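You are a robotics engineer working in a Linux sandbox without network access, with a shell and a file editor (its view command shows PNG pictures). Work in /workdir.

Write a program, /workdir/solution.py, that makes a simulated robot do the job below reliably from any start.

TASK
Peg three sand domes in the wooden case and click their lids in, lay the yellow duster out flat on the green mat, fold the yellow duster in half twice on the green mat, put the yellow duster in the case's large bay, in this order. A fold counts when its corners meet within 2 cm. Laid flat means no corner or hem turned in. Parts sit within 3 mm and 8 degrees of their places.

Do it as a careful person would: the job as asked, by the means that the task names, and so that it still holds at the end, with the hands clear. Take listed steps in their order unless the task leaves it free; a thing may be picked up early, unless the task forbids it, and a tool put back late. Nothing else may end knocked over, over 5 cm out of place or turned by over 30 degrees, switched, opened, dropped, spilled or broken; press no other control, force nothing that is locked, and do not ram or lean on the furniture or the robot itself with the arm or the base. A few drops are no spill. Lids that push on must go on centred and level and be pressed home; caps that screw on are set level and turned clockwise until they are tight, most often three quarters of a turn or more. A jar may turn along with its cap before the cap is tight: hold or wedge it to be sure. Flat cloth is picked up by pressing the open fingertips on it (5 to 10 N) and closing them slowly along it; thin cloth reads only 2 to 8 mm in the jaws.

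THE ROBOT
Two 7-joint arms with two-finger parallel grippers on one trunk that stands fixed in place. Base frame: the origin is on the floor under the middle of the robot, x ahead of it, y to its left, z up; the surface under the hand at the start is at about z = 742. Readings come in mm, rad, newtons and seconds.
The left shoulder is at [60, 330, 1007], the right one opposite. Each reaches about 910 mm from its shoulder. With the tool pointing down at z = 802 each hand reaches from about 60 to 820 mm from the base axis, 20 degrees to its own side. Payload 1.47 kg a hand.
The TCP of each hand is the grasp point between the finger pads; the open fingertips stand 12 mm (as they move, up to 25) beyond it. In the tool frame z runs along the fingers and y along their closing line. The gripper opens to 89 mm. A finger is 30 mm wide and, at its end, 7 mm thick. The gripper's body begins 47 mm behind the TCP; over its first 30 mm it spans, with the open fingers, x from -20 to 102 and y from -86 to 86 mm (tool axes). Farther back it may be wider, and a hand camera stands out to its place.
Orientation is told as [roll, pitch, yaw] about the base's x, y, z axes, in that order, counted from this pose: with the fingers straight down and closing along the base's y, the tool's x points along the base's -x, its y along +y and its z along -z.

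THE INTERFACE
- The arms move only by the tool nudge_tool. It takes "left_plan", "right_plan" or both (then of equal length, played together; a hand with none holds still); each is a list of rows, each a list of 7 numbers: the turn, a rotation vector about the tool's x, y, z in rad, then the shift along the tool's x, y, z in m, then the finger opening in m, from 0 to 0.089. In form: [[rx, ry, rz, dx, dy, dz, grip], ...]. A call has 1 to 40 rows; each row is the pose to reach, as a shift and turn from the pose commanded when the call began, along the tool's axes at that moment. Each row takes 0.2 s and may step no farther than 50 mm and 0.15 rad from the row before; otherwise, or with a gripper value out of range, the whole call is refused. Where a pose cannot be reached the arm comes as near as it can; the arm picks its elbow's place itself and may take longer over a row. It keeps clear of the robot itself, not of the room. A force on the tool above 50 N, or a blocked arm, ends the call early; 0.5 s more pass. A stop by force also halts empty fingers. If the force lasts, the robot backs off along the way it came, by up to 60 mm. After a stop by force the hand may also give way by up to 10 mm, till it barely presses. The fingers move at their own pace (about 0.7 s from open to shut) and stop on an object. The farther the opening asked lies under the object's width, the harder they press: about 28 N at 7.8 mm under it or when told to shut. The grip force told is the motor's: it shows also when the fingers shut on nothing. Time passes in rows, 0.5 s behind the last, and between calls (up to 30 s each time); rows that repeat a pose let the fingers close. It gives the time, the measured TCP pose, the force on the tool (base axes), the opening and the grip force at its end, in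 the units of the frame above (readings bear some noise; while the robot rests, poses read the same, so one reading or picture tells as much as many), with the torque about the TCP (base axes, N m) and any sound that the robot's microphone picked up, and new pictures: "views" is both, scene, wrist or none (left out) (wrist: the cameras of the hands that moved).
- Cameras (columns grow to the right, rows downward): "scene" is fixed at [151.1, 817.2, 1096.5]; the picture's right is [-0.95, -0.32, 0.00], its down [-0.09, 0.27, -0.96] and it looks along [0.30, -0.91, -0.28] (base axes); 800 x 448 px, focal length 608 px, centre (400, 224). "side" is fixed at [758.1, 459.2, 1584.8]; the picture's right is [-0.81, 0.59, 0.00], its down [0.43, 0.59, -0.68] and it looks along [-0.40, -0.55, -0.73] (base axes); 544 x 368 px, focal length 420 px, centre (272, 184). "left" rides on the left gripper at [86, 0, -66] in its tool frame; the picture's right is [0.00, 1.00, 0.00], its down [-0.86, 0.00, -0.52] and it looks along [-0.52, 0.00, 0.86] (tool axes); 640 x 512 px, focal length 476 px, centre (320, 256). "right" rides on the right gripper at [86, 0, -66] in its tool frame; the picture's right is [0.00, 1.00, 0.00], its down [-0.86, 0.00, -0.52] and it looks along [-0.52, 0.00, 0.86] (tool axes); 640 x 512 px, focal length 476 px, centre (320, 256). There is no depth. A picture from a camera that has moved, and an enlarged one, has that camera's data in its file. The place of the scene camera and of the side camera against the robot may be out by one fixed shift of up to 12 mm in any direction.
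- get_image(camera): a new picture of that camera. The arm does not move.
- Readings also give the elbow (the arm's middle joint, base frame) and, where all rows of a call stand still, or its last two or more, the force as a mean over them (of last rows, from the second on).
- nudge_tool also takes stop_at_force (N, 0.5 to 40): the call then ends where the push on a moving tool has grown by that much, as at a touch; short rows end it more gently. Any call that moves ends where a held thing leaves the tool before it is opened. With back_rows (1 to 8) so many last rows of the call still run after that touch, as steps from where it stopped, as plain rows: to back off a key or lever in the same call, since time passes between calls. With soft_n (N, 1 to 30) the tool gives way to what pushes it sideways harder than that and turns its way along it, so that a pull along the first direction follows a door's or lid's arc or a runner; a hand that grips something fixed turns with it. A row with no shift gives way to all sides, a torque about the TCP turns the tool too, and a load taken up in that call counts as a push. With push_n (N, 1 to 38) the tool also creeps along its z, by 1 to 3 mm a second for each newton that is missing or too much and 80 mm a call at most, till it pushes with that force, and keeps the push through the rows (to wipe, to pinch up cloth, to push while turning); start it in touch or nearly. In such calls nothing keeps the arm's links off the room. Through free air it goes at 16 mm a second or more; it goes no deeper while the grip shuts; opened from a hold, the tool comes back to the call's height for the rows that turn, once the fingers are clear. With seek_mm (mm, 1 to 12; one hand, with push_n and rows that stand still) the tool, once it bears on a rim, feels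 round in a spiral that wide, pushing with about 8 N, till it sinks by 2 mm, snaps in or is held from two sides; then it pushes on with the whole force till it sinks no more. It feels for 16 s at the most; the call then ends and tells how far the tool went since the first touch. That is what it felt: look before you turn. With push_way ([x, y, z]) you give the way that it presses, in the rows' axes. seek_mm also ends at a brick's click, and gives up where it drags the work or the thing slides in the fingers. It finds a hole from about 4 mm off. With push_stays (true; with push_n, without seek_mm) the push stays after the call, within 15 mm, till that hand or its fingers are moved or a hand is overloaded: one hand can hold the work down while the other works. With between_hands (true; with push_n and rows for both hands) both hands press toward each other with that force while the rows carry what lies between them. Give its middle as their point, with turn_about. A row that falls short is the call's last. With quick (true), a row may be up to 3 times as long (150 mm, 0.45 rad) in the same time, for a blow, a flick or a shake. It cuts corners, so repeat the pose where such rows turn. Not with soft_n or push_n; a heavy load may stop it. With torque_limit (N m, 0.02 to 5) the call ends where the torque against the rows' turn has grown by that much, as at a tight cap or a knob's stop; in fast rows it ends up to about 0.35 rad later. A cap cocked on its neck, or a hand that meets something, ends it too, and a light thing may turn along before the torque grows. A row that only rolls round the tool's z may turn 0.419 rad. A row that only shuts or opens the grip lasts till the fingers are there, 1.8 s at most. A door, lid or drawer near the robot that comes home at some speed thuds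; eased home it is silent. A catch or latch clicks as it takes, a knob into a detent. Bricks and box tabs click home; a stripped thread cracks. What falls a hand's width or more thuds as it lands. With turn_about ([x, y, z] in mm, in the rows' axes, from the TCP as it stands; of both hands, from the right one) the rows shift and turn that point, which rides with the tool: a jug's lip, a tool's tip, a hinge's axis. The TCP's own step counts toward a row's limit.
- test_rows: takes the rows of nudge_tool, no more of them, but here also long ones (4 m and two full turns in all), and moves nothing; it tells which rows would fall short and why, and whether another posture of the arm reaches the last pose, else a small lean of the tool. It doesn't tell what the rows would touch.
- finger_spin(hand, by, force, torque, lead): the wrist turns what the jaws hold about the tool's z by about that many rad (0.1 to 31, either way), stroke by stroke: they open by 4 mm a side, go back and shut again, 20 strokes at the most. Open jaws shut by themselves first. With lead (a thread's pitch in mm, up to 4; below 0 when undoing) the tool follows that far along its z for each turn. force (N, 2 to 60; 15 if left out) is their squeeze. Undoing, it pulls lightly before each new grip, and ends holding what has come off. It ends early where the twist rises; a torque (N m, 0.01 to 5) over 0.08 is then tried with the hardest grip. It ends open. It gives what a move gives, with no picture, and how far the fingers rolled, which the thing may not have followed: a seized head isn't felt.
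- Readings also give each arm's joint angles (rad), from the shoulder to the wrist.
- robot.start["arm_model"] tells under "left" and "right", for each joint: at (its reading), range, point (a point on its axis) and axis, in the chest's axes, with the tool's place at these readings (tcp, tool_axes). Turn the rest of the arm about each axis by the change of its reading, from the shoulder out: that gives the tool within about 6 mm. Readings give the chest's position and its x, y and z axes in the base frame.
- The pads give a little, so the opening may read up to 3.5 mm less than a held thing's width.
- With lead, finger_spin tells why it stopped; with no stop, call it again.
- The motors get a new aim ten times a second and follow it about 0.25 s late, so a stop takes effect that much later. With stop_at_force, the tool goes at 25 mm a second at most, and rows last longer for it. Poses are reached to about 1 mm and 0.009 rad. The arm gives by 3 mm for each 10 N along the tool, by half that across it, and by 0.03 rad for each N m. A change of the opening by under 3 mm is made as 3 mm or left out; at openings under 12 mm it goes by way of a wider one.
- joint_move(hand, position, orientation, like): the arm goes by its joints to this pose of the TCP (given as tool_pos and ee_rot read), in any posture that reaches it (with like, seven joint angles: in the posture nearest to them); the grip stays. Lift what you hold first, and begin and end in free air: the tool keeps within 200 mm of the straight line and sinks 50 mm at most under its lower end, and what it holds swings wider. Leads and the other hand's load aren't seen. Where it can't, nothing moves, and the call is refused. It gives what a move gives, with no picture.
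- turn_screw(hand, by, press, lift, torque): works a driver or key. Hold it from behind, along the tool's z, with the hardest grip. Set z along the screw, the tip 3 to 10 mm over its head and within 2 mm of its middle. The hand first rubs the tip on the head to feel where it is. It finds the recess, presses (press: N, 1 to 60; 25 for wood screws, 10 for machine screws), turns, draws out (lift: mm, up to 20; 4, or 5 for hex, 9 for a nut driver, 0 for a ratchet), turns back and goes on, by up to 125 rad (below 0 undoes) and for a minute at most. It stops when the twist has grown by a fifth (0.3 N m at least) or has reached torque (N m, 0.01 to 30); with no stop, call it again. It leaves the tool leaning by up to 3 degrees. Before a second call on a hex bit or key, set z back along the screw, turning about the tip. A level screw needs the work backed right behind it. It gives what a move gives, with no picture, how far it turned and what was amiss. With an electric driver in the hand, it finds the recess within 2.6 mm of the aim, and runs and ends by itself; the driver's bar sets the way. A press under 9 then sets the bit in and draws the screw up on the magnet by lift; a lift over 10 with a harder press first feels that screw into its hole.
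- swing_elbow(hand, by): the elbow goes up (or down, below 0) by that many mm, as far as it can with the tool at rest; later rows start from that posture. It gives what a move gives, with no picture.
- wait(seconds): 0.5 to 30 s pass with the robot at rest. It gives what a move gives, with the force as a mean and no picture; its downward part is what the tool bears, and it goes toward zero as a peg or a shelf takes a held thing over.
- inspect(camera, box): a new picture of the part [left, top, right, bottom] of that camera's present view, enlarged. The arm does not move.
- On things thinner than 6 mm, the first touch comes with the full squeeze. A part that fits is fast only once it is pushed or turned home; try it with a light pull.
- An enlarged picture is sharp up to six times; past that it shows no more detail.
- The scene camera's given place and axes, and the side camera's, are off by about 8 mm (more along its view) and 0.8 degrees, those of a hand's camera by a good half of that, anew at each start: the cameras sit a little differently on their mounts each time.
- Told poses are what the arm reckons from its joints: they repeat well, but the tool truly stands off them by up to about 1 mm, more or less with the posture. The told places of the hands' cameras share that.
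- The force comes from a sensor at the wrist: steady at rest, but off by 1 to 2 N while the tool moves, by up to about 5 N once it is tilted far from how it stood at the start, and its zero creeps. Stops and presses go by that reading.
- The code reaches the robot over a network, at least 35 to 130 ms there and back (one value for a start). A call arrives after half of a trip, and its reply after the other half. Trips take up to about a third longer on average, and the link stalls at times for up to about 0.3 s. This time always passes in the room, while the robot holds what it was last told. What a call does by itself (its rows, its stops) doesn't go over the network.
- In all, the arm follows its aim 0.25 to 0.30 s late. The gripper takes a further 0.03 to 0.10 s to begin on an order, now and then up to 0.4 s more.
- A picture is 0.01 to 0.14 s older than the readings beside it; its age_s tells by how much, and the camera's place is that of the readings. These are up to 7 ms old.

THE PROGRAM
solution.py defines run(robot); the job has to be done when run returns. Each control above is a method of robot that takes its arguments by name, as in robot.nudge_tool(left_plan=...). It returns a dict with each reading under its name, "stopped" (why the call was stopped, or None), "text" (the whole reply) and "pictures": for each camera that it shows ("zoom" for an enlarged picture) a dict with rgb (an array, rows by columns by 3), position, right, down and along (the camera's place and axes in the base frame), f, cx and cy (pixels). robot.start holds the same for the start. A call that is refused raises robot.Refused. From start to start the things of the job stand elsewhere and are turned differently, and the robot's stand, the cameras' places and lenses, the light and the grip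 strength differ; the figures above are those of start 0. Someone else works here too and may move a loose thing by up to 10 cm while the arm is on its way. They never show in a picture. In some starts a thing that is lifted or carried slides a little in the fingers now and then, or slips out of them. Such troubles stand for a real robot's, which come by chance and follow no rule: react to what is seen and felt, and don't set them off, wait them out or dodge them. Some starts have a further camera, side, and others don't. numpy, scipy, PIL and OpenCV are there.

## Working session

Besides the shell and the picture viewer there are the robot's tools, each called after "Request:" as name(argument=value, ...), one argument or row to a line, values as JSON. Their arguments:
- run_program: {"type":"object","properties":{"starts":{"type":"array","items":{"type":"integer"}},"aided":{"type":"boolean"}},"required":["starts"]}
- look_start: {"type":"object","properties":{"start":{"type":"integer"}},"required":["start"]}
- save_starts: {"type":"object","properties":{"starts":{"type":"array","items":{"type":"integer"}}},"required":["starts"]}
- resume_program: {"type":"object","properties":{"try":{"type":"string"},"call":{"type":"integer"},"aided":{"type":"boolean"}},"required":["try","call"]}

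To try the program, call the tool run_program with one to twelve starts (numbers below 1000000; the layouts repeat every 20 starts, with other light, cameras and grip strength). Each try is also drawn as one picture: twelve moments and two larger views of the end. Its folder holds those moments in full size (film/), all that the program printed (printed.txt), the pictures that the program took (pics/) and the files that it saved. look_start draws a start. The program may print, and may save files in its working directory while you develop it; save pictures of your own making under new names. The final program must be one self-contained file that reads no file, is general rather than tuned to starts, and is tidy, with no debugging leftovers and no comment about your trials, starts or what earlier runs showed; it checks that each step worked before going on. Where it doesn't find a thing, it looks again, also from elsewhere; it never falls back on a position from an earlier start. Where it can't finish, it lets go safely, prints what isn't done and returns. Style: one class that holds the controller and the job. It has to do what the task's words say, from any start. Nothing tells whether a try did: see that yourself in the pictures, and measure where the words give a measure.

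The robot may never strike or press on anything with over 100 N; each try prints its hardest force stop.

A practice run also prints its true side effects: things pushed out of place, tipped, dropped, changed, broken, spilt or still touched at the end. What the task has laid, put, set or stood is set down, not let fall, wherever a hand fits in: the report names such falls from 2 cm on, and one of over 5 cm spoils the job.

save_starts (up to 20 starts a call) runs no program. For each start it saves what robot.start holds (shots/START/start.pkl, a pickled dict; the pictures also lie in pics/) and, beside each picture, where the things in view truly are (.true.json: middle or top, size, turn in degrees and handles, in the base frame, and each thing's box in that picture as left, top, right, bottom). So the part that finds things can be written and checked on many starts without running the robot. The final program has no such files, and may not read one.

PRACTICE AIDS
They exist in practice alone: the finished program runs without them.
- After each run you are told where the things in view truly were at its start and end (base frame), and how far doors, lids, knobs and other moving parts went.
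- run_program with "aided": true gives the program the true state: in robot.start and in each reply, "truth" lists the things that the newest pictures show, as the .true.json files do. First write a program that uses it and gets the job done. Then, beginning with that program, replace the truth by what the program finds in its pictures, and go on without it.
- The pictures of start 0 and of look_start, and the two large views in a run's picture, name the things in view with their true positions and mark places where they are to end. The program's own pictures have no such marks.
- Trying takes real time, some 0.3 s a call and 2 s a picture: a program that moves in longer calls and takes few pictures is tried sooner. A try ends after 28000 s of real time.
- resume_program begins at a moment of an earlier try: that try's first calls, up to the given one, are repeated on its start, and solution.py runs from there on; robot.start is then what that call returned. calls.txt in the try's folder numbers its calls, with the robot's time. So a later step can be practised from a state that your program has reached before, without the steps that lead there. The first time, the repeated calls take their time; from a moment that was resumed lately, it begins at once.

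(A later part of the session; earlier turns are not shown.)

```bash
cd /workdir && ls src tools runs | head -80 && wc -l src/* && cat src/e_fold.py
```

```text
runs:
002_start17
002_start2
003_start0
004_start0
004_start11
004_start16
004_start6
005_start0
005_start10
005_start14
005_start6
006_start0
006_start1
006_start11
006_start14
006_start16
006_start17
006_start3
006_start6
007_start0
007_start1
007_start10
007_start11
007_start14
007_start16
007_start17
007_start19
007_start3
007_start5
007_start6
007_start7
008_start5
009_start0
009_start1
009_start10
009_start14
009_start16
009_start17
009_start3
009_start5
009_start7
010_start17
011_start10
012_start10
013_start10
014_start10
015_start10
016_start0
016_start1
016_start11
016_start12
016_start13
016_start16
016_start17
016_start19
016_start2
016_start3
016_start4
016_start9
017_start0
017_start11
017_start13
017_start16
017_start17
017_start19
017_start2
017_start6
017_start9
018_start0
018_start17
018_start9
019_start0
019_start11
019_start13
019_start16
019_start17
019_start19
019_start2
019_start9
   142 src/a_head.py
    26 src/a_solid.py
     3 src/b_job.py
   280 src/b_motion.py
   116 src/c_fit.py
   133 src/c_vision.py
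   192 src/d_0survey.py
   331 src/d_1parts.py
   414 src/e_cloth.py
   160 src/e_fold.py
    22 src/x_cloth.py
    26 src/x_fold.py
    45 src/x_full.py
    18 src/x_parts.py
    47 src/x_pinch.py
    13 src/x_run.py
     7 src/x_scoop.py
    42 src/x_survey.py
    31 src/x_touch.py
     2 src/y_state.py
    80 src/z_debug.py
  2130 total

    # ------------------------------------------------------------------ the duster: folding and stowing

    @staticmethod
    def corner_of(outline, guess, onward, outward):
        """The corner of an outline near guess that points these two ways; None if it has none there."""
        points = (outline - guess) @ np.stack([onward, outward], 1)
        points = points[(abs(points) < 55).all(1)]
        if len(points) < 15:
            return None
        back = points[points.sum(1).argmax()] - points
        edges = [points[(back[:, 1 - k] > 2) & (back[:, 1 - k] < 32) & (back[:, k] < 9), k] for k in (0, 1)]
        return guess + np.percentile(edges[0], 80) * onward + np.percentile(edges[1], 80) * outward if min(map(len, edges)) > 3 else None

    def outline_seen(self, hand, name=None):
        """Where a hand's camera sees the duster border on the mat, taking it to lie flat."""
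        pic = self.picture(hand, name)
        mask = self.duster_mask(pic)
        if mask is None:
            return np.zeros((0, 2))
        red, _, _ = self.tints(pic)
        beside_mat = cv2.dilate(((red < 0.15) & (mask == 0)).astype(np.uint8), np.ones((9, 9), np.uint8))
        pixels = np.concatenate(cv2.findContours(mask, cv2.RETR_EXTERNAL, cv2.CHAIN_APPROX_NONE)[0])[:, 0]
        pixels = pixels[(pixels > 1).all(1) & (pixels < np.array(mask.shape[::-1]) - 2).all(1) & (beside_mat[pixels[:, 1], pixels[:, 0]] > 0)]
        return on_plane(pic, pixels, TABLE + 2)[:, :2]

    def hem_of(self, square, way, layers):
        """The side of the duster that faces this way, and the spots where the hands take it. Loose corners are
        pinched from beside, which leaves no flap along the hem to turn under; a crease is pinched from its end."""
        k = int(np.argmax((square.corners + np.roll(square.corners, -1, 0)) @ way))
        ends = np.roll(square.corners, -k, 0)[:2]
        inward = perp(unit(ends[1] - ends[0]))
        hem = SimpleNamespace(inward=inward, across=perp(inward), length=square.sides[1 - k % 2::2].mean(), corners={}, spots={}, yaws={}, layers=layers)
        hem.across = hem.across * np.sign(hem.across @ [-1, 1])
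        opening, gap, cant = self.mode['scoop'][layers]
        for h, end, s in zip(HANDS, sorted(ends, key=lambda end: -end @ hem.across), (1, -1)):
            corner = self.corner_of(square.line, end, -inward, s * hem.across)
            hem.corners[h] = corner = end if corner is None else corner
            into, along, inset = (-s * hem.across, inward, 16) if layers == 1 or s > 0 else (inward, hem.across, 22)
            hem.spots[h] = self.spot(corner + along * inset + into * (opening / 2 - gap), bearing(along), into, opening, cant=cant, anchored=True, spread=True)
            easy = self.easy_yaw(h, corner)
            hem.yaws[h] = easy + wrap(bearing(along) - easy)
        return hem

    @staticmethod
    def pose_at(tip, attitude, opening=0):
        """The pose, or array of poses, with the fingertips' lowest edge at tip."""
        axes = axes_of(attitude)
        return SimpleNamespace(place=tip - axes[..., 2] * tip_length(opening) + UP * 15 * abs(axes[..., 2, :1]), attitude=attitude)

    def stance(self, tips, yaws, cants, weights=(1, 1)):
        """The most upright attitudes in which both hands pass through these fingertip places clear of each other and
        the room, and what they cost. A hand may lean along its pads, and across them by one of its cants."""
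        choices = []
        for h, weight in zip(HANDS, weights):
            attitudes = np.array([(yaws[h], *(lean * heading(yaws[h]) + cant)) for lean, cant in itertools.product(np.arange(-16, 17) * 0.05, cants[h])])
            poses = self.pose_at(np.tile(tips[h], (len(attitudes), 1)), np.repeat(attitudes, len(tips[h]), 0))
            lack = self.misfit(h, poses.place, poses.attitude).reshape(len(attitudes), -1).max(1)
            balls = self.arm(h, poses.place, poses.attitude).balls.reshape(len(attitudes), len(tips[h]), -1, 3)
            cost = weight * (attitudes[:, 1:] ** 2).sum(1) + lack / 15
            best = np.argsort(cost)[:50]
            choices.append((attitudes[best], cost[best], balls[best]))
        (left, left_cost, a), (right, right_cost, b) = choices
        gap = (norm(a[:, None, :, :, None] - b[None, :, :, None]) - RADII[:, None] - RADII).min((2, 3, 4))
        cost = left_cost[:, None] + right_cost + np.maximum(12 - gap, 0) / 20
        i, k = np.unravel_index(cost.argmin(), cost.shape)
        return SimpleNamespace(cost=cost[i, k], gap=gap[i, k], tips=tips, attitudes={'left': left[i], 'right': right[k]})

    def plan_legs(self, hem, route, origin, inward):
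        """The stances for a route that lays a hem down with its left corner at origin. For a hand that holds so far
        from the hem, the route gives legs of fingertip places: how far inward from origin, and how high."""
        turn = wrap(bearing(inward) - bearing(hem.inward))
        frame = np.r_[origin, bearing(inward)]
        held = {h: local(spot.shut, np.r_[hem.corners['left'], bearing(hem.inward)]) for h, spot in hem.spots.items()}
        legs = {h: [np.array([at(placed([u, held[h][1]], frame), z) for u, z in leg]) for leg in route(held[h][0])] for h in HANDS}
        yaws = {h: hem.yaws[h] + turn for h in HANDS}
        count = len(legs['left'])
        return [self.stance({h: legs[h][k] for h in HANDS}, yaws,
                            {h: np.outer([0, 0.15, -0.15, 0.3, -0.3, 0.5, -0.5] if k < count - 1 else [0], perp(heading(yaws[h]))) for h in HANDS})
                for k in range(count)]

    def take_hem(self, hem, legs):
        """Pinches all layers of a hem up with both hands, standing so that they can follow these legs."""
        spots = hem.spots
        taking = self.stance({h: np.array([at(spot.xy, TABLE), at(spot.shut, TABLE + 25)]) for h, spot in spots.items()}, hem.yaws,
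                             {h: [spot.inward * spot.cant] for h, spot in spots.items()}, (20 if hem.layers > 1 else 3, 3))
        self.log('PLAN', *map(self.brief, [taking] + legs), sep='\n    ')  #dbg
        if max(stance.cost for stance in [taking] + legs) > 3:
            raise Trouble('the duster is out of reach')
        ways = {h: [self.pose_at(taking.tips[h][0], taking.attitudes[h], spots[h].opening)]
                   + [self.pose_at(leg.tips[h][-1], leg.attitudes[h]) for leg in legs] for h in HANDS}
        if self.mode['film']: self.true_corners('before')  #dbg
        self.pinch(spots, ways, tries=1)
        if self.mode['film']: self.true_corners('pinched'); [self.zoom(h, self.fingertip(h), 45, 'pinched') for h in HANDS]  #dbg
        for h, spot in spots.items():
            lying = local(self.outline_seen(h, 'lifted'), np.r_[hem.corners[h], bearing(spot.inward)])
            self.log('behind', h, np.round(lying[abs(lying[:, 1]) < 40, 0].min(initial=99)))  #dbg
            if hem.layers > 1 and ((lying[:, 0] < 8) & (abs(lying[:, 1]) < 40)).sum() > 30:
                self.log('LAYER LEFT')  #dbg

    def carry(self, leg, **options):
        self.play({h: [(place, leg.attitudes[h], None) for place in self.pose_at(leg.tips[h], leg.attitudes[h]).place] for h in HANDS}, **options)
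        if not all(self.holds(h) for h in HANDS):
            raise Trouble('the duster slipped')

    def fold(self, square, origin, inward, layers):
        """Hangs the duster by one hem, lays its lower half out from origin on and brings that hem back over it,
        aiming at the corners that the hands see there."""
        hem = self.hem_of(square, -inward, layers)
        half, breadth = hem.length / 2, norm(hem.corners['left'] - hem.corners['right'])
        across = perp(inward) * np.sign(perp(inward) @ hem.across)

        def route(held):
            hang, arm = TABLE + hem.length - held, half - held
            return [[(-10, hang - 120), (-75, hang + 12)], [(-75, hang + 2), (20, hang - 16), (80, hang - 32)],
                    [(145, hang - 90), (half + 20, TABLE + arm - 12), (half - 0.25 * arm, TABLE + 0.75 * arm)], [(held + 45, TABLE + 48)],
                    [(held + 4, TABLE + 24), (held, TABLE + 10 + 4 * layers)]]

        legs = self.plan_legs(hem, route, origin, inward)
        self.take_hem(hem, legs)
        for attempt in range(3):
            for leg, hold in zip(legs, (3, 0, 0, 1)):
                self.carry(leg, step=30, hold=hold)
                if self.mode['film'] and leg is not legs[3]: self.true_corners('leg'); self.peek(at(origin + inward * 40 - across * breadth / 2, TABLE + 100), 200, 'leg')  #dbg
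            left = self.corner_of(self.outline_seen('left', 'corner'), origin, -inward, across)
            right = self.corner_of(self.outline_seen('right', 'corner'), origin - across * breadth, -inward, -across)
            self.log('corners', np.round(origin), round(breadth), left, right)  #dbg
            if self.mode['film']: self.true_corners('look')  #dbg
            if left is not None and right is not None and abs(norm(left - right) - breadth) < 14 and abs((left - right) @ inward) < 20:
                break
            self.log('RELAY')  #dbg
        else:
            raise Trouble('the lower corners do not lie out')
        across = unit(left - right)
        inward = perp(across) * np.sign(perp(across) @ inward)
        self.carry(self.plan_legs(hem, lambda held: route(held)[-1:], left if layers > 1 else (left + right + across * breadth) / 2, inward)[0], step=14, hold=1)
        self.say('end', HANDS)  #dbg
        if self.mode['film']: self.true_corners('end')  #dbg
        self.release(hem.spots, -inward)

    def stow(self, square):
        """Hangs the folded duster by its near hems and lays it in the bay from the far wall on."""
        inward = heading(self.case[2])
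        hem = self.hem_of(square, -inward, 4)
        origin = placed([BAY_OFFSET - hem.length / 2, norm(hem.corners['left'] - hem.corners['right']) / 2], self.case)

        def route(held):
            hang = CASE_FLOOR + hem.length - held
            return [[(hem.length - 20, hang + 55)], [(hem.length + 5, hang + 20), (hem.length - 35, hang - 10)],
                    [(held + 45, hang - 60), (held + 6, CASE_FLOOR + 34), (held, CASE_FLOOR + 20)]]

        legs = self.plan_legs(hem, route, origin, inward)
        self.take_hem(hem, legs)
        self.play({h: [(self.place[h] + at(hem.inward * u, z), None, None) for u, z in ((15, 60), (60, hem.length + 10))] for h in HANDS}, step=25)
        if self.mode['film']: self.true_corners('up'); self.peek(self.fingertip('left') - UP * 80, 110, 'up')  #dbg
        for leg, step in zip(legs, (25, 15, 15)):
            self.carry(leg, step=step, hold=2)
            if self.mode['film']: self.true_corners('leg'); self.peek(at(self.case[:2] + [40, 0], TABLE + 60), 130, 'leg')  #dbg
        self.say('end', HANDS)  #dbg
        self.release(hem.spots, -inward)
```

```bash
cd /workdir && cat src/e_cloth.py
```

```text
    # ------------------------------------------------------------------ the duster: looking and pinching

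    def rest_pose(self, hand):
        side = 1 if hand == 'left' else -1
        place = np.array([480.0, self.case[1] + 290 if side > 0 else max(self.wall + 230, self.case[1] - 400), 1040.0])
        return place, np.array([self.easy_yaw(hand, place), 0, 0]), 89

    def find_duster(self, name='top'):
        """Looks down on the mat beside the case, and again from elsewhere until the whole duster shows."""
        over = np.array([self.near_x + 180, self.case[1] - 305])
        for attempt in range(5):
            pose = self.view_pose('right', at(over, TABLE), 560, -1.5 * np.pi)
            self.travel({'left': self.rest_pose('left'), 'right': (*pose, 89)}, 860)
            for h in HANDS:
                self.tidy_arm(h)
            self.open_wide('right')
            shape = self.duster_shape(self.picture('right', name))
            self.cloth_truth()  #dbg
            if shape is not None and shape.cut is None:
                return shape
            self.log('look again', None if shape is None else shape.cut)  #dbg
            aim = shape.cut if shape is not None else self.case[:2] + [100 * attempt - 100, -100]
            over = over + unit(aim - over) * 90
        raise Trouble('the duster is not to be seen whole')

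    @staticmethod
    def spot(xy, ridge, inward, opening=40, play=0.0, lean=0.0, cant=0.0, least=1.8, anchored=False, spread=False):
        """A place to pinch: the way its ridge will run (give or take play), the way into the cloth, the hand's lean
        along the ridge and into the cloth, and the least thickness to expect. Anchored, the inner finger stays put;
        with spread the ridge is smoothed out afterwards."""
        return SimpleNamespace(xy=xy, ridge=ridge, inward=inward, opening=opening, play=play, lean=lean, cant=cant,
                               least=least, anchored=anchored, spread=spread, shut=xy + anchored * inward * opening / 2)

    def pinch_poses(self, hand, spot):
        """The ways in which a hand can stand on a spot with its fingers' faces along the spot's ridge."""
        found = []
        easy = self.easy_yaw(hand, spot.xy)
        tips = UP * tip_length(spot.opening)
        fingers = tips + [[x, s * (spot.opening / 2 + y), z] for x in (-16, 16) for s in (-1, 1) for y, z in ((8, 0), (20, -25))]
        for half_turn, off in itertools.product((0, 1, -1), (0, 0.25, -0.25, 0.5, -0.5, 0.8, -0.8, 1.2, -1.2, 1.57)):
            if abs(off) <= spot.play:
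                yaw = easy + wrap(spot.ridge - easy, np.pi) + half_turn * np.pi + off
                cant = spot.cant * spot.inward
                pose = self.best_pose(hand, at(spot.xy, TABLE), yaw, cant + spot.lean * heading(spot.ridge + off),
                                      cant + np.outer(np.arange(-12, 16) * -0.05, heading(yaw)))
                pose.cost = 2 * pose.cost + abs(off) + 0.15 * abs(yaw - easy)
                axes = axes_of(pose.attitude)
                pose.place = pose.place + axes @ (FINGERTIP - tips)
                outer = pose.place + fingers @ axes.T
                if pose.lack < 6 and (self.ground(outer[:, :2], 6) <= np.maximum(outer[:, 2], TABLE)).all():
                    found.append(pose)
        return sorted(found, key=lambda pose: pose.cost)[:5]

    def hover(self, openings, ways, clear=45):
        """Brings the hands over the first poses of their ways, ready to follow them."""
        self.travel({h: (*self.free_pose(h, way[0].place + UP * clear, way[0].attitude), openings[h]) for h, way in ways.items()}, 850)
        for h, way in ways.items():
            self.mind_elbow(h, [(pose.place, pose.attitude) for pose in way] + [(way[-1].place + UP * 60, way[-1].attitude)])

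    def gather(self, poses, openings, drifts):
        """Presses the open fingertips down at these poses, shuts them slowly and lifts them a little. Meanwhile each
        hand moves by its drift times the way of a finger."""
        hands = list(poses)
        self.play({h: [(pose.place + UP * 25, pose.attitude, openings[h]), (pose.place + UP * 5, None, None)]
                   for h, pose in poses.items()}, step=25)
        self.shift(hands, 0, push_n=8, hold=3)
        self.say('press', hands)  #dbg
        steps = int(max(openings[h] for h in hands) // 9)
        self.play({h: [(self.place[h] + drifts[h] * (openings[h] - w) / 2, None, w)
                       for w in np.linspace(openings[h], 12, steps)[1:]] for h in hands}, hold=1, push_n=8)
        stalled = hands
        for rise, drift in ((self.mode['rise'], 5), (3, 0), (3, 0)):
            self.play({h: [(self.place[h] + UP * rise + drifts[h] * drift, None, 7), (None, None, None), (None, None, 0)] for h in stalled})
            self.say('shut', stalled)  #dbg
            stalled = [h for h in stalled if self.read(h, 'finger_force') < 14 and self.read(h, 'width') > 5]
            if not stalled:
                break
        self.lift(hands, 25)
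        self.say('lifted', hands)  #dbg

    def pinch(self, spots, ways, clear=45, tries=3):
        """Pinches up a ridge of cloth at each spot; a hand that misses tries again, wider and farther in."""
        hands = list(spots)
        self.hover({h: spots[h].opening for h in hands}, ways, clear)
        for h, spot in spots.items():
            spot.outer = -np.sign(axes_of(ways[h][0].attitude)[:2, 1] @ spot.inward)
        for attempt in range(tries):
            self.gather({h: SimpleNamespace(place=ways[h][0].place + at(spots[h].inward * 4 * attempt, 0), attitude=ways[h][0].attitude)
                         for h in hands}, {h: min(spots[h].opening + 8 * attempt, 88) for h in hands},
                        {h: -self.outward(h, spots[h]) * spots[h].anchored for h in hands})
            hands = [h for h in hands if self.read(h, 'width') < 1.8]
            if not hands:
                return
            self.log('MISS', hands)  #dbg
            thin = {h: spots[h] for h in hands if self.holds(h)}
            if thin:
                self.shift(thin, -UP * 24, step=13)
                self.spread(thin)
        raise Trouble('a pinch missed')

    def outward(self, hand, spot):
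        return axes_of(self.attitude[hand])[:, 1] * spot.outer

    def lift(self, hands, by):
        """Raises the hands, also where something slips from them on the way."""
        try:
            self.shift(hands, UP * by, step=15)
        except Trouble as trouble:
            if 'left the tool' not in str(trouble):
                raise

    def holds(self, hand):
        return self.grip[hand] < 5 and self.read(hand, 'width') > 0.6

    def spread(self, spots):
        """Undoes pinches: the fingers press and open, the outer one alone where the spot is to be spread outward."""
        self.shift(spots, 0, push_n=4, hold=3)
        self.play({h: [(self.place[h] + self.outward(h, spot) * spot.spread * w / 2, None, w)
                       for w in np.linspace(14, min(spot.opening + 8, 89), 4)] for h, spot in spots.items()}, hold=1, push_n=4)

    def release(self, spots, onward):
        """Lets go of cloth that lies: ridges are spread out, or else tipped over in the way of the drag."""
        spread = {h: spot for h, spot in spots.items() if spot.spread}
        rest = {h: spot for h, spot in spots.items() if not spot.spread}
        self.play({h: [(self.place[h] - UP * 10 - self.outward(h, spot) * self.mode['tuck'] * spot.spread, None, None)]
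                   for h, spot in spots.items()}, step=7)
        if spread:
            self.spread(spread)
        if rest:
            self.play({h: [(None, None, 20), (self.place[h] + UP * 6, None, None),
                           (self.place[h] + at(onward * spot.opening * 0.55, 9), None, None)] for h, spot in rest.items()}, step=14)
        if self.mode['film']: self.true_corners('open'); [self.zoom(h, self.fingertip(h), 50, 'open') for h in spots]  #dbg
        self.lift(list(spots), 45)

    def let_go(self):
        """Lays whatever cloth the hands still hold on the middle of the mat, opens them and lifts them clear."""
        holding = [h for h in HANDS if self.holds(h)]
        if len(holding) == 1 and self.fingertip(holding[0])[2] > TABLE + 120:
            other = HANDS[holding[0] == 'left']
            self.travel({other: self.rest_pose(other)}, 860)
            above = at([self.near_x + 170, self.left_y - 130], self.fingertip(holding[0])[2])
            pose = self.best_pose(holding[0], above, self.attitude[holding[0]][0])
            self.play({holding[0]: [(pose.place, pose.attitude, None)]}, step=35)
        for h in holding:
            tip = self.fingertip(h)
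            pose = self.best_pose(h, at(tip, self.ground(tip[:2], 25) + 25), self.attitude[h][0])
            self.play({h: [(pose.place, pose.attitude, None)]}, step=35)
        for h in holding:
            self.shift([h], 0, grip=30, hold=1)
            self.lift([h], 45)

    # ------------------------------------------------------------------ the duster: laying

    def lay_by_one(self, spot):
        """Hangs the duster from one spot and drags it out on the mat, so that a corner trails on the left.
        Gives the place where the hand let go, or None if the spot is out of reach."""
        start, end = np.array([self.near_x + 50, self.left_y - 15]), np.array([self.near_x + 290, self.left_y - 360])
        best = None
        for pose in self.pinch_poses('right', spot):
            yaw = pose.attitude[0]
            turn = np.clip(self.easy_yaw('right', end) - yaw, -1, 1)
            way = [self.best_pose('right', tip, yaw + turn * s) for s, tip in
                   ((0.2, at(spot.xy, TABLE + 230)), (1, at(start, TABLE + 455)),
                    (1, at((start + end) / 2, TABLE + 230)), (1, at(end, TABLE + 18)))]
            cost = pose.cost + sum(p.cost for p in way) / 4
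            if max(p.lack for p in way) < 15 and (best is None or cost < best[0]):
                best = cost, pose, way
        if best is None:
            return None
        _, pose, way = best
        self.pinch({'right': spot}, {'right': [pose] + way}, clear=90)
        self.play({'right': [(p.place, p.attitude, None) for p in way[:2]]}, hold=2)
        self.play({'right': [(p.place, p.attitude, None) for p in way[2:]]}, step=38)
        self.say('laid', ['right'])  #dbg
        self.release({'right': spot}, unit(end - start))
        return end

    @staticmethod
    def lay(middle, angle, drag, length, longest=0.0, from_left=False, floor=TABLE, lean=0.0, clear=0.0):
        """Where a two-handed lay ends, the way it is dragged, and the length that hangs below the hands."""
        return SimpleNamespace(middle=np.asarray(middle, float), angle=angle, drag=np.asarray(drag, float), length=length,
                               longest=longest, from_left=from_left, floor=floor, lean=lean, clear=clear)

    @staticmethod
    def stations(held, lay, span):
        """The stations from the pinch up to where the cloth hangs, and from there down to where it lies."""
        middle, angle = (held['left'] + held['right']) / 2, bearing(held['left'] - held['right'])
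        turn = wrap(lay.angle - angle)
        end = lay.middle - heading(lay.angle) * (span / 2 if lay.from_left else 0)
        hang = end - lay.drag * (lay.length + (10 if lay.clear else 30))
        top = lay.floor + lay.length + 22 + lay.clear
        up = [(middle + (hang - middle) * onward ** 2, angle + turn * onward, TABLE + 25 + (top - TABLE - 25) * rise, turn * onward)
              for onward, rise in (((0, 0.6), (0.2, 1), (0.7, 1), (1, 1)) if lay.clear else ((0.25, 0.34), (0.5, 0.68), (0.75, 1), (1, 1)))]
        down = [(hang + (end - hang) * s, angle + turn, lay.floor + height, turn) for s, height in
                ((0, lay.length + 22), (0.33, lay.length * 0.7), (0.66, lay.length * 0.36), (0.9, 28), (1, 13))]
        return up, down

    def pair_way(self, yaws, stations, span, lean):
        """Both hands' poses at stations (middle, direction from right to left, height, turn from the pinch)."""
        way = {}
        for h, sign in zip(HANDS, (1, -1)):
            if h in yaws:
                way[h] = [self.best_pose(h, at(middle + sign * heading(angle) * span / 2, z), yaws[h] + turn,
                                         -sign * lean * heading(angle)) for middle, angle, z, turn in stations]
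        return way

    def plan_pair(self, spots, lay=None):
        """Chooses how two hands stand on their spots so that both can follow the whole lay; None if they cannot."""
        held = {h: spots[h].shut for h in HANDS}
        near = norm(held['left'] - held['right'])
        choices = {}
        for h in HANDS:
            choices[h] = []
            for pose in self.pinch_poses(h, spots[h]):
                way = [pose]
                for part, span in enumerate((near, max(near, lay.longest - 8)) if lay else ()):
                    way += self.pair_way({h: pose.attitude[0]}, self.stations(held, lay, span)[part], span, lay.lean)[h]
                if max(p.lack for p in way) < 15:
                    choices[h].append((pose.cost + np.mean([p.cost for p in way]), way))
        best = None
        for (left_cost, left), (right_cost, right) in itertools.product(*choices.values()):
            gap = min(self.arms_gap(a, b) for a, b in zip(left, right))
            cost = left_cost + right_cost + max(20 - gap, 0) / 20
            if gap > -10 and (best is None or cost < best.cost):
                best = SimpleNamespace(cost=cost, gap=gap, spots=spots, lay=lay, ways={'left': left, 'right': right})
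        return best

    def lay_by_two(self, plan, slack=1.0):
        """Pinches, hangs the duster taut between the hands and drags it down onto its place."""
        spots, lay = plan.spots, plan.lay
        self.log('plan cost %.2f gap %.0f' % (plan.cost, plan.gap))  #dbg
        self.pinch(spots, plan.ways)
        yaws = {h: plan.ways[h][0].attitude[0] for h in HANDS}
        held = {h: self.fingertip(h)[:2] for h in HANDS}
        span = norm(held['left'] - held['right']) - slack

        def follow(stations, **options):
            way = self.pair_way(yaws, stations, span, lay.lean)
            self.play({h: [(p.place, p.attitude, None) for p in way[h]] for h in HANDS}, **options)
            if not all(self.holds(h) for h in HANDS):
                raise Trouble('the duster slipped')

        up = self.stations(held, lay, max(span, lay.longest - 40))[0]
        follow(up, step=40, hold=1)
        self.say('up', HANDS)  #dbg
        if lay.longest > span:
            slack, span = span, lay.longest
            follow(up[-1:], stop_at_force=2.5)
            self.say('taut from %.0f to %.0f' % (slack, norm(self.fingertip('left') - self.fingertip('right'))), HANDS)  #dbg
            span = max(slack, norm(self.fingertip('left') - self.fingertip('right')) - 8)
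        down = self.stations(held, lay, span)[1]
        follow(down[:1], hold=2)
        if self.mode['film']: self.picture('left', 'hang'); self.picture('right', 'hang'); self.cloth_truth()  #dbg
        follow(down[1:], step=32)
        self.say('laid', HANDS)  #dbg
        self.release(spots, lay.drag)

    def both_ways(self, a, b):
        """Two places as (left hand's, right hand's), the likelier order first."""
        middle = (a.point + b.point) / 2
        across = perp(sum(unit(middle - self.shoulder[h][:2]) for h in HANDS))
        return [(a, b), (b, a)][::1 if (a.point - b.point) @ across > 0 else -1]

    # ------------------------------------------------------------------ the duster: unfolding

    def tip_near(self, shape, index):
        """The outline's tip at this index, or a blunt one made there."""
        point = shape.line[index]
        near = [t for t in shape.tips if norm(t.point - point) < 22]
        if not near:
            near = [SimpleNamespace(index=index, point=point, real=0.0, blunt=10.0, inward=unit(shape.centre - point))]
            shape.tips += near
        return min(near, key=lambda t: norm(t.point - point))

    def plan_ends(self, shape, head):
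        """A lay by the corner that trailed behind one hand and by the duster's other end."""
        first = self.tip_near(shape, np.argmax(norm(shape.line - head)))
        last = self.tip_near(shape, np.argmax(norm(shape.line - first.point)))
        for left, right in self.both_ways(first, last):
            across = unit(left.point - right.point)
            spots = {h: self.spot(t.point + unit(t.inward + s * across) * 28, bearing(across), s * across, play=1.57)
                     for h, t, s in (('left', left, -1), ('right', right, 1))}
            plan = self.plan_pair(spots, self.lay([self.near_x + 25, self.left_y - 20], np.pi / 2, [-1, 0], 0.92 * SIDE,
                                                  1.35 * SIDE, from_left=True))
            if plan:
                plan.likely = [(np.array([1, 0]), 1.0)] + [
                    (unit([-0.3, s]), 0.8 if t is first else 0.35) for t, s in ((left, 1), (right, -1))]
                return plan
        return None

    def plan_hem(self, shape, likely):
        """A lay by two neighbouring corners. The outline's tips may be where a fold meets a hem; likely tells in
        which ways the last lay has put true corners outermost, and how surely."""
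        openness = np.clip((shape.area / DUSTER.prod() - 0.5) / 0.3, 0.25, 0.8)
        known = [(self.tip_near(shape, np.argmax(shape.line @ way)), value) for way, value in likely]
        for tip in shape.tips:
            tip.trust = max([openness * tip.real] + [value + 0.3 * tip.real for t, value in known if t is tip])
        found = []
        for a, b in itertools.permutations(shape.tips, 2):
            between = np.roll(shape.line, -a.index, 0)[:(b.index - a.index) % len(shape.line)]
            chord = norm(b.point - a.point)
            if 0.6 * SIDE < chord < 1.12 * SIDE and 2 * len(between) < 1.4 * chord:
                bow = abs(cross(between - a.point, unit(b.point - a.point))).max()
                found.append((a.trust + b.trust - bow / 80 - max(abs(chord - 0.97 * SIDE) - 20, 0) / 100, a, b))
        for score, a, b in sorted(found, key=lambda f: -f[0]):
            self.log('hem', np.round(a.point), np.round(b.point), round(score, 2), round(a.real, 1), round(b.real, 1))  #dbg
            inward = perp(unit(b.point - a.point))
            plans = [self.plan_drag(left, right, inward) for left, right in self.both_ways(a, b) if score > 0.7]
            if any(plans):
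                return min(filter(None, plans), key=lambda plan: plan.cost + 0.5 * plan.lay.drag[0])
        return None

    def plan_drag(self, left, right, inward):
        """A lay with the hem ahead and the same face up: turned over, the duster would keep its hem folded back."""
        across = unit(left.point - right.point)
        onward = np.sign(cross(across, inward))
        spots = {'left': self.corner_spot(left, -across, inward), 'right': self.corner_spot(right, across, inward)}
        x = self.near_x + 15 if onward < 0 else max(self.near_x - 25, self.mat[0] + 20) + SIDE + 15
        plan = self.plan_pair(spots, self.lay([x, self.left_y - SIDE / 2 - 8], np.pi / 2, [onward, 0], SIDE - 15, SIDE - 20))
        if plan:
            plan.likely = [(unit([-onward, s]), 0.7) for s in (0.8, -0.8)] + [
                (unit([onward, s]), min(0.4, 0.4 * tip.trust)) for tip, s in ((left, 1), (right, -1))]
        return plan

    def corner_spot(self, tip, along, inward):
        kind, w = self.mode['ridge'], self.mode['opening']
        if tip.real > 0.5 and kind == 'across':
            return self.spot(tip.corner + along * (10 + w / 2) + inward * 15, bearing(inward), along, w, play=0.5, anchored=True, spread=True)
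        if tip.real > 0.5 and kind == 'along':
            return self.spot(tip.corner + along * 17 + inward * (10 + w / 2), bearing(along), inward, w, play=0.5, spread=True)
        if tip.real > 0.5:
            into = unit(along + inward)
            return self.spot(tip.corner + into * (17 + w / 2), bearing(perp(into)), into, w, play=0.8, anchored=True, spread=True)
        into = unit(2 * tip.inward + inward + along)
        return self.spot(tip.point + into * 32, bearing(perp(into)), into, play=1.2, anchored=True, spread=True)

    def single_spots(self, shape):
        """Spots to hang the duster from: the outline's far tips, then any part of its rim."""
        for tip in sorted(shape.tips, key=lambda t: -norm(t.point - shape.centre) * self.random.uniform(0.6, 1)):
            yield self.spot(tip.point + tip.inward * 26, bearing(tip.inward), tip.inward, play=1.57)
        for point in sorted(shape.line[::15], key=lambda p: norm(p - [450, self.left_y - 150])):
            inward = unit(shape.centre - point)
            yield self.spot(point + inward * 26, bearing(inward), inward, play=1.57)

    def pull_hem(self, square, way):
        """Presses two fingertips on the corners of the hem that faces this way, and draws them outward and apart."""
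        k = int(np.argmax((square.corners + np.roll(square.corners, -1, 0)) @ way))
        corners = np.roll(square.corners, -k, 0)
        inward = perp(unit(corners[1] - corners[0]))
        ends = [SimpleNamespace(point=p, blunt=b) for p, b in zip(corners[:2], np.roll(square.blunt, -k))]
        left, right = self.both_ways(*ends)[0]
        across = unit(left.point - right.point)
        spots = {h: self.spot(end.point + unit(inward - s * across) * (17 + end.blunt), bearing(inward), inward, 0, play=0.8)
                 for h, end, s in (('left', left, 1), ('right', right, -1))}
        plan = self.plan_pair(spots)
        if plan is None:
            return False
        room = corners[:2, 0].min() - self.near_x + 5 if way[0] < 0 else self.near_x + 410 - corners[:2, 0].max()
        onward = -inward * np.clip(room, 0, 75)
        apart = across * (max(square.sides[k - 2] - square.sides[k], 0) + left.blunt + right.blunt + 8) / 2
        for h, s in zip(HANDS, (1, -1)):
            attitude = plan.ways[h][0].attitude
            plan.ways[h].append(self.best_pose(h, at(spots[h].xy + onward + s * apart, TABLE), attitude[0], attitude[1:],
                                               np.outer(np.arange(-15, 16) * 0.05, heading(attitude[0]))))
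        self.hover(dict.fromkeys(HANDS, 0), plan.ways)
        self.play({h: [(start.place + UP * 5, start.attitude, None)] for h, (start, _) in plan.ways.items()}, step=22)
        self.shift(HANDS, 0, push_n=4, hold=3)
        self.say('press', HANDS)  #dbg
        self.play({h: [(self.place[h] + end.place - start.place, end.attitude, None)] for h, (start, end) in plan.ways.items()},
                  step=12, hold=1, push_n=4)
        self.say('pulled', HANDS)  #dbg
        self.lift(HANDS, 45)
        return True

    @staticmethod
    def flaw(square):
        """By how many mm the outline falls short of that of a flat rectangle."""
        if square is None:
            return np.inf
        return max(square.wavy, square.blunt.max() - 2, abs(square.sides[:2] - square.sides[2:]).max() / 2, square.skew / 5,
                   DUSTER.sum() + 4 - square.sides.sum() / 2)

    def flatten(self):
        """Works the duster open by turns of hanging and dragging it, then smooths it; gives its outline."""
        head, likely, pulls, tries = None, [], [1, -1], 0
        for _ in range(self.mode['rounds']):
            try:
                shape = self.find_duster()
                square = self.square_of(shape)
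                flaw = self.flaw(square)
                self.log('ROUND after %.0f' % flaw, 'area', round(shape.area), square and ('sides', np.round(square.sides).tolist(), 'wavy', round(square.wavy), 'blunt', np.round(square.blunt).tolist(), 'skew', round(square.skew)))  #dbg
                if flaw < 7:
                    return square
                if pulls and flaw < (15 if pulls[0] < 0 else 55) + 10 and self.pull_hem(square, np.array([pulls.pop(0), 0])):
                    self.log('DO pull')  #dbg
                    continue
                tries = 0 if shape.area > 0.7 * DUSTER.prod() else tries
                if head is not None:
                    plan, slack = self.plan_ends(shape, head), 25
                else:
                    plan, slack = self.plan_hem(shape, likely) if tries < 3 else None, 4
                self.log('DO', 'one' if plan is None else 'hem%+d' % plan.lay.drag[0] if head is None else 'ends')  #dbg
                head, likely, pulls = None, [], []
                if plan:
                    tries += 1
                    self.lay_by_two(plan, slack)
                    likely, pulls = plan.likely, [1, -1] if plan.lay.drag[0] < 0 else []
                else:
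                    tries = 0
                    head = next((end for end in map(self.lay_by_one, self.single_spots(shape)) if end is not None), None)
            except Trouble as trouble:
                self.log('TROUBLE', trouble)  #dbg
                self.let_go()
        return None
```

Request:
resume_program(
  try="021_start33",
  call=65,
  aided=true,
)

```text
start 33: the program ran to its end; ended at 137 s after 10 calls; force stops 0; side effects: duster is still touched; picture: runs/029_start33/film.png
truly, at the start (base frame, mm): collared sand dome middle [369.0, 291.0, 768.0], turned 6.0 degrees; collared sand dome middle [368.0, 217.0, 768.0], turned -101.0 degrees; collared sand dome middle [553.0, 291.0, 768.0], turned 117.0 degrees; cast lid middle [561.0, 212.0, 749.0], turned 26.0 degrees; cast lid middle [471.0, 174.0, 748.0], turned -125.0 degrees; cast lid middle [434.0, 319.0, 748.0], turned 56.0 degrees; yellow duster middle [544.0, -340.0, 763.0], its own corners [[526.0, -365.0, 743.0], [427.0, -418.0, 757.0], [511.0, -357.0, 796.0], [676.0, -335.0, 744.0]], 28% lying open; green mat top [691.0, 10.0, 742.0], turned -90.0 degrees; case's large bay top [527.0, 50.0, 748.0], turned -90.0 degrees; dome board middle [455.0, 250.0, 746.0], turned -90.0 degrees; wooden case middle [490.0, 50.0, 754.0], turned -90.0 degrees
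truly, at the end (base frame, mm): collared sand dome middle [369.0, 291.0, 768.0], turned 6.0 degrees; collared sand dome middle [368.0, 217.0, 768.0], turned -101.0 degrees; collared sand dome middle [553.0, 291.0, 768.0], turned 117.0 degrees; cast lid middle [561.0, 212.0, 749.0], turned 26.0 degrees; cast lid middle [471.0, 174.0, 748.0], turned -125.0 degrees; cast lid middle [434.0, 319.0, 748.0], turned 56.0 degrees; yellow duster middle [533.0, -341.0, 747.0], its own corners [[692.0, -507.0, 743.0], [376.0, -507.0, 743.0], [421.0, -181.0, 749.0], [646.0, -179.0, 753.0]], 91% lying open; green mat top [691.0, 10.0, 742.0], turned -90.0 degrees; case's large bay top [527.0, 50.0, 748.0], turned -90.0 degrees; wooden case middle [490.0, 50.0, 754.0], turned -90.0 degrees; dome board middle [455.0, 250.0, 746.0], turned -90.0 degrees
real 27
```

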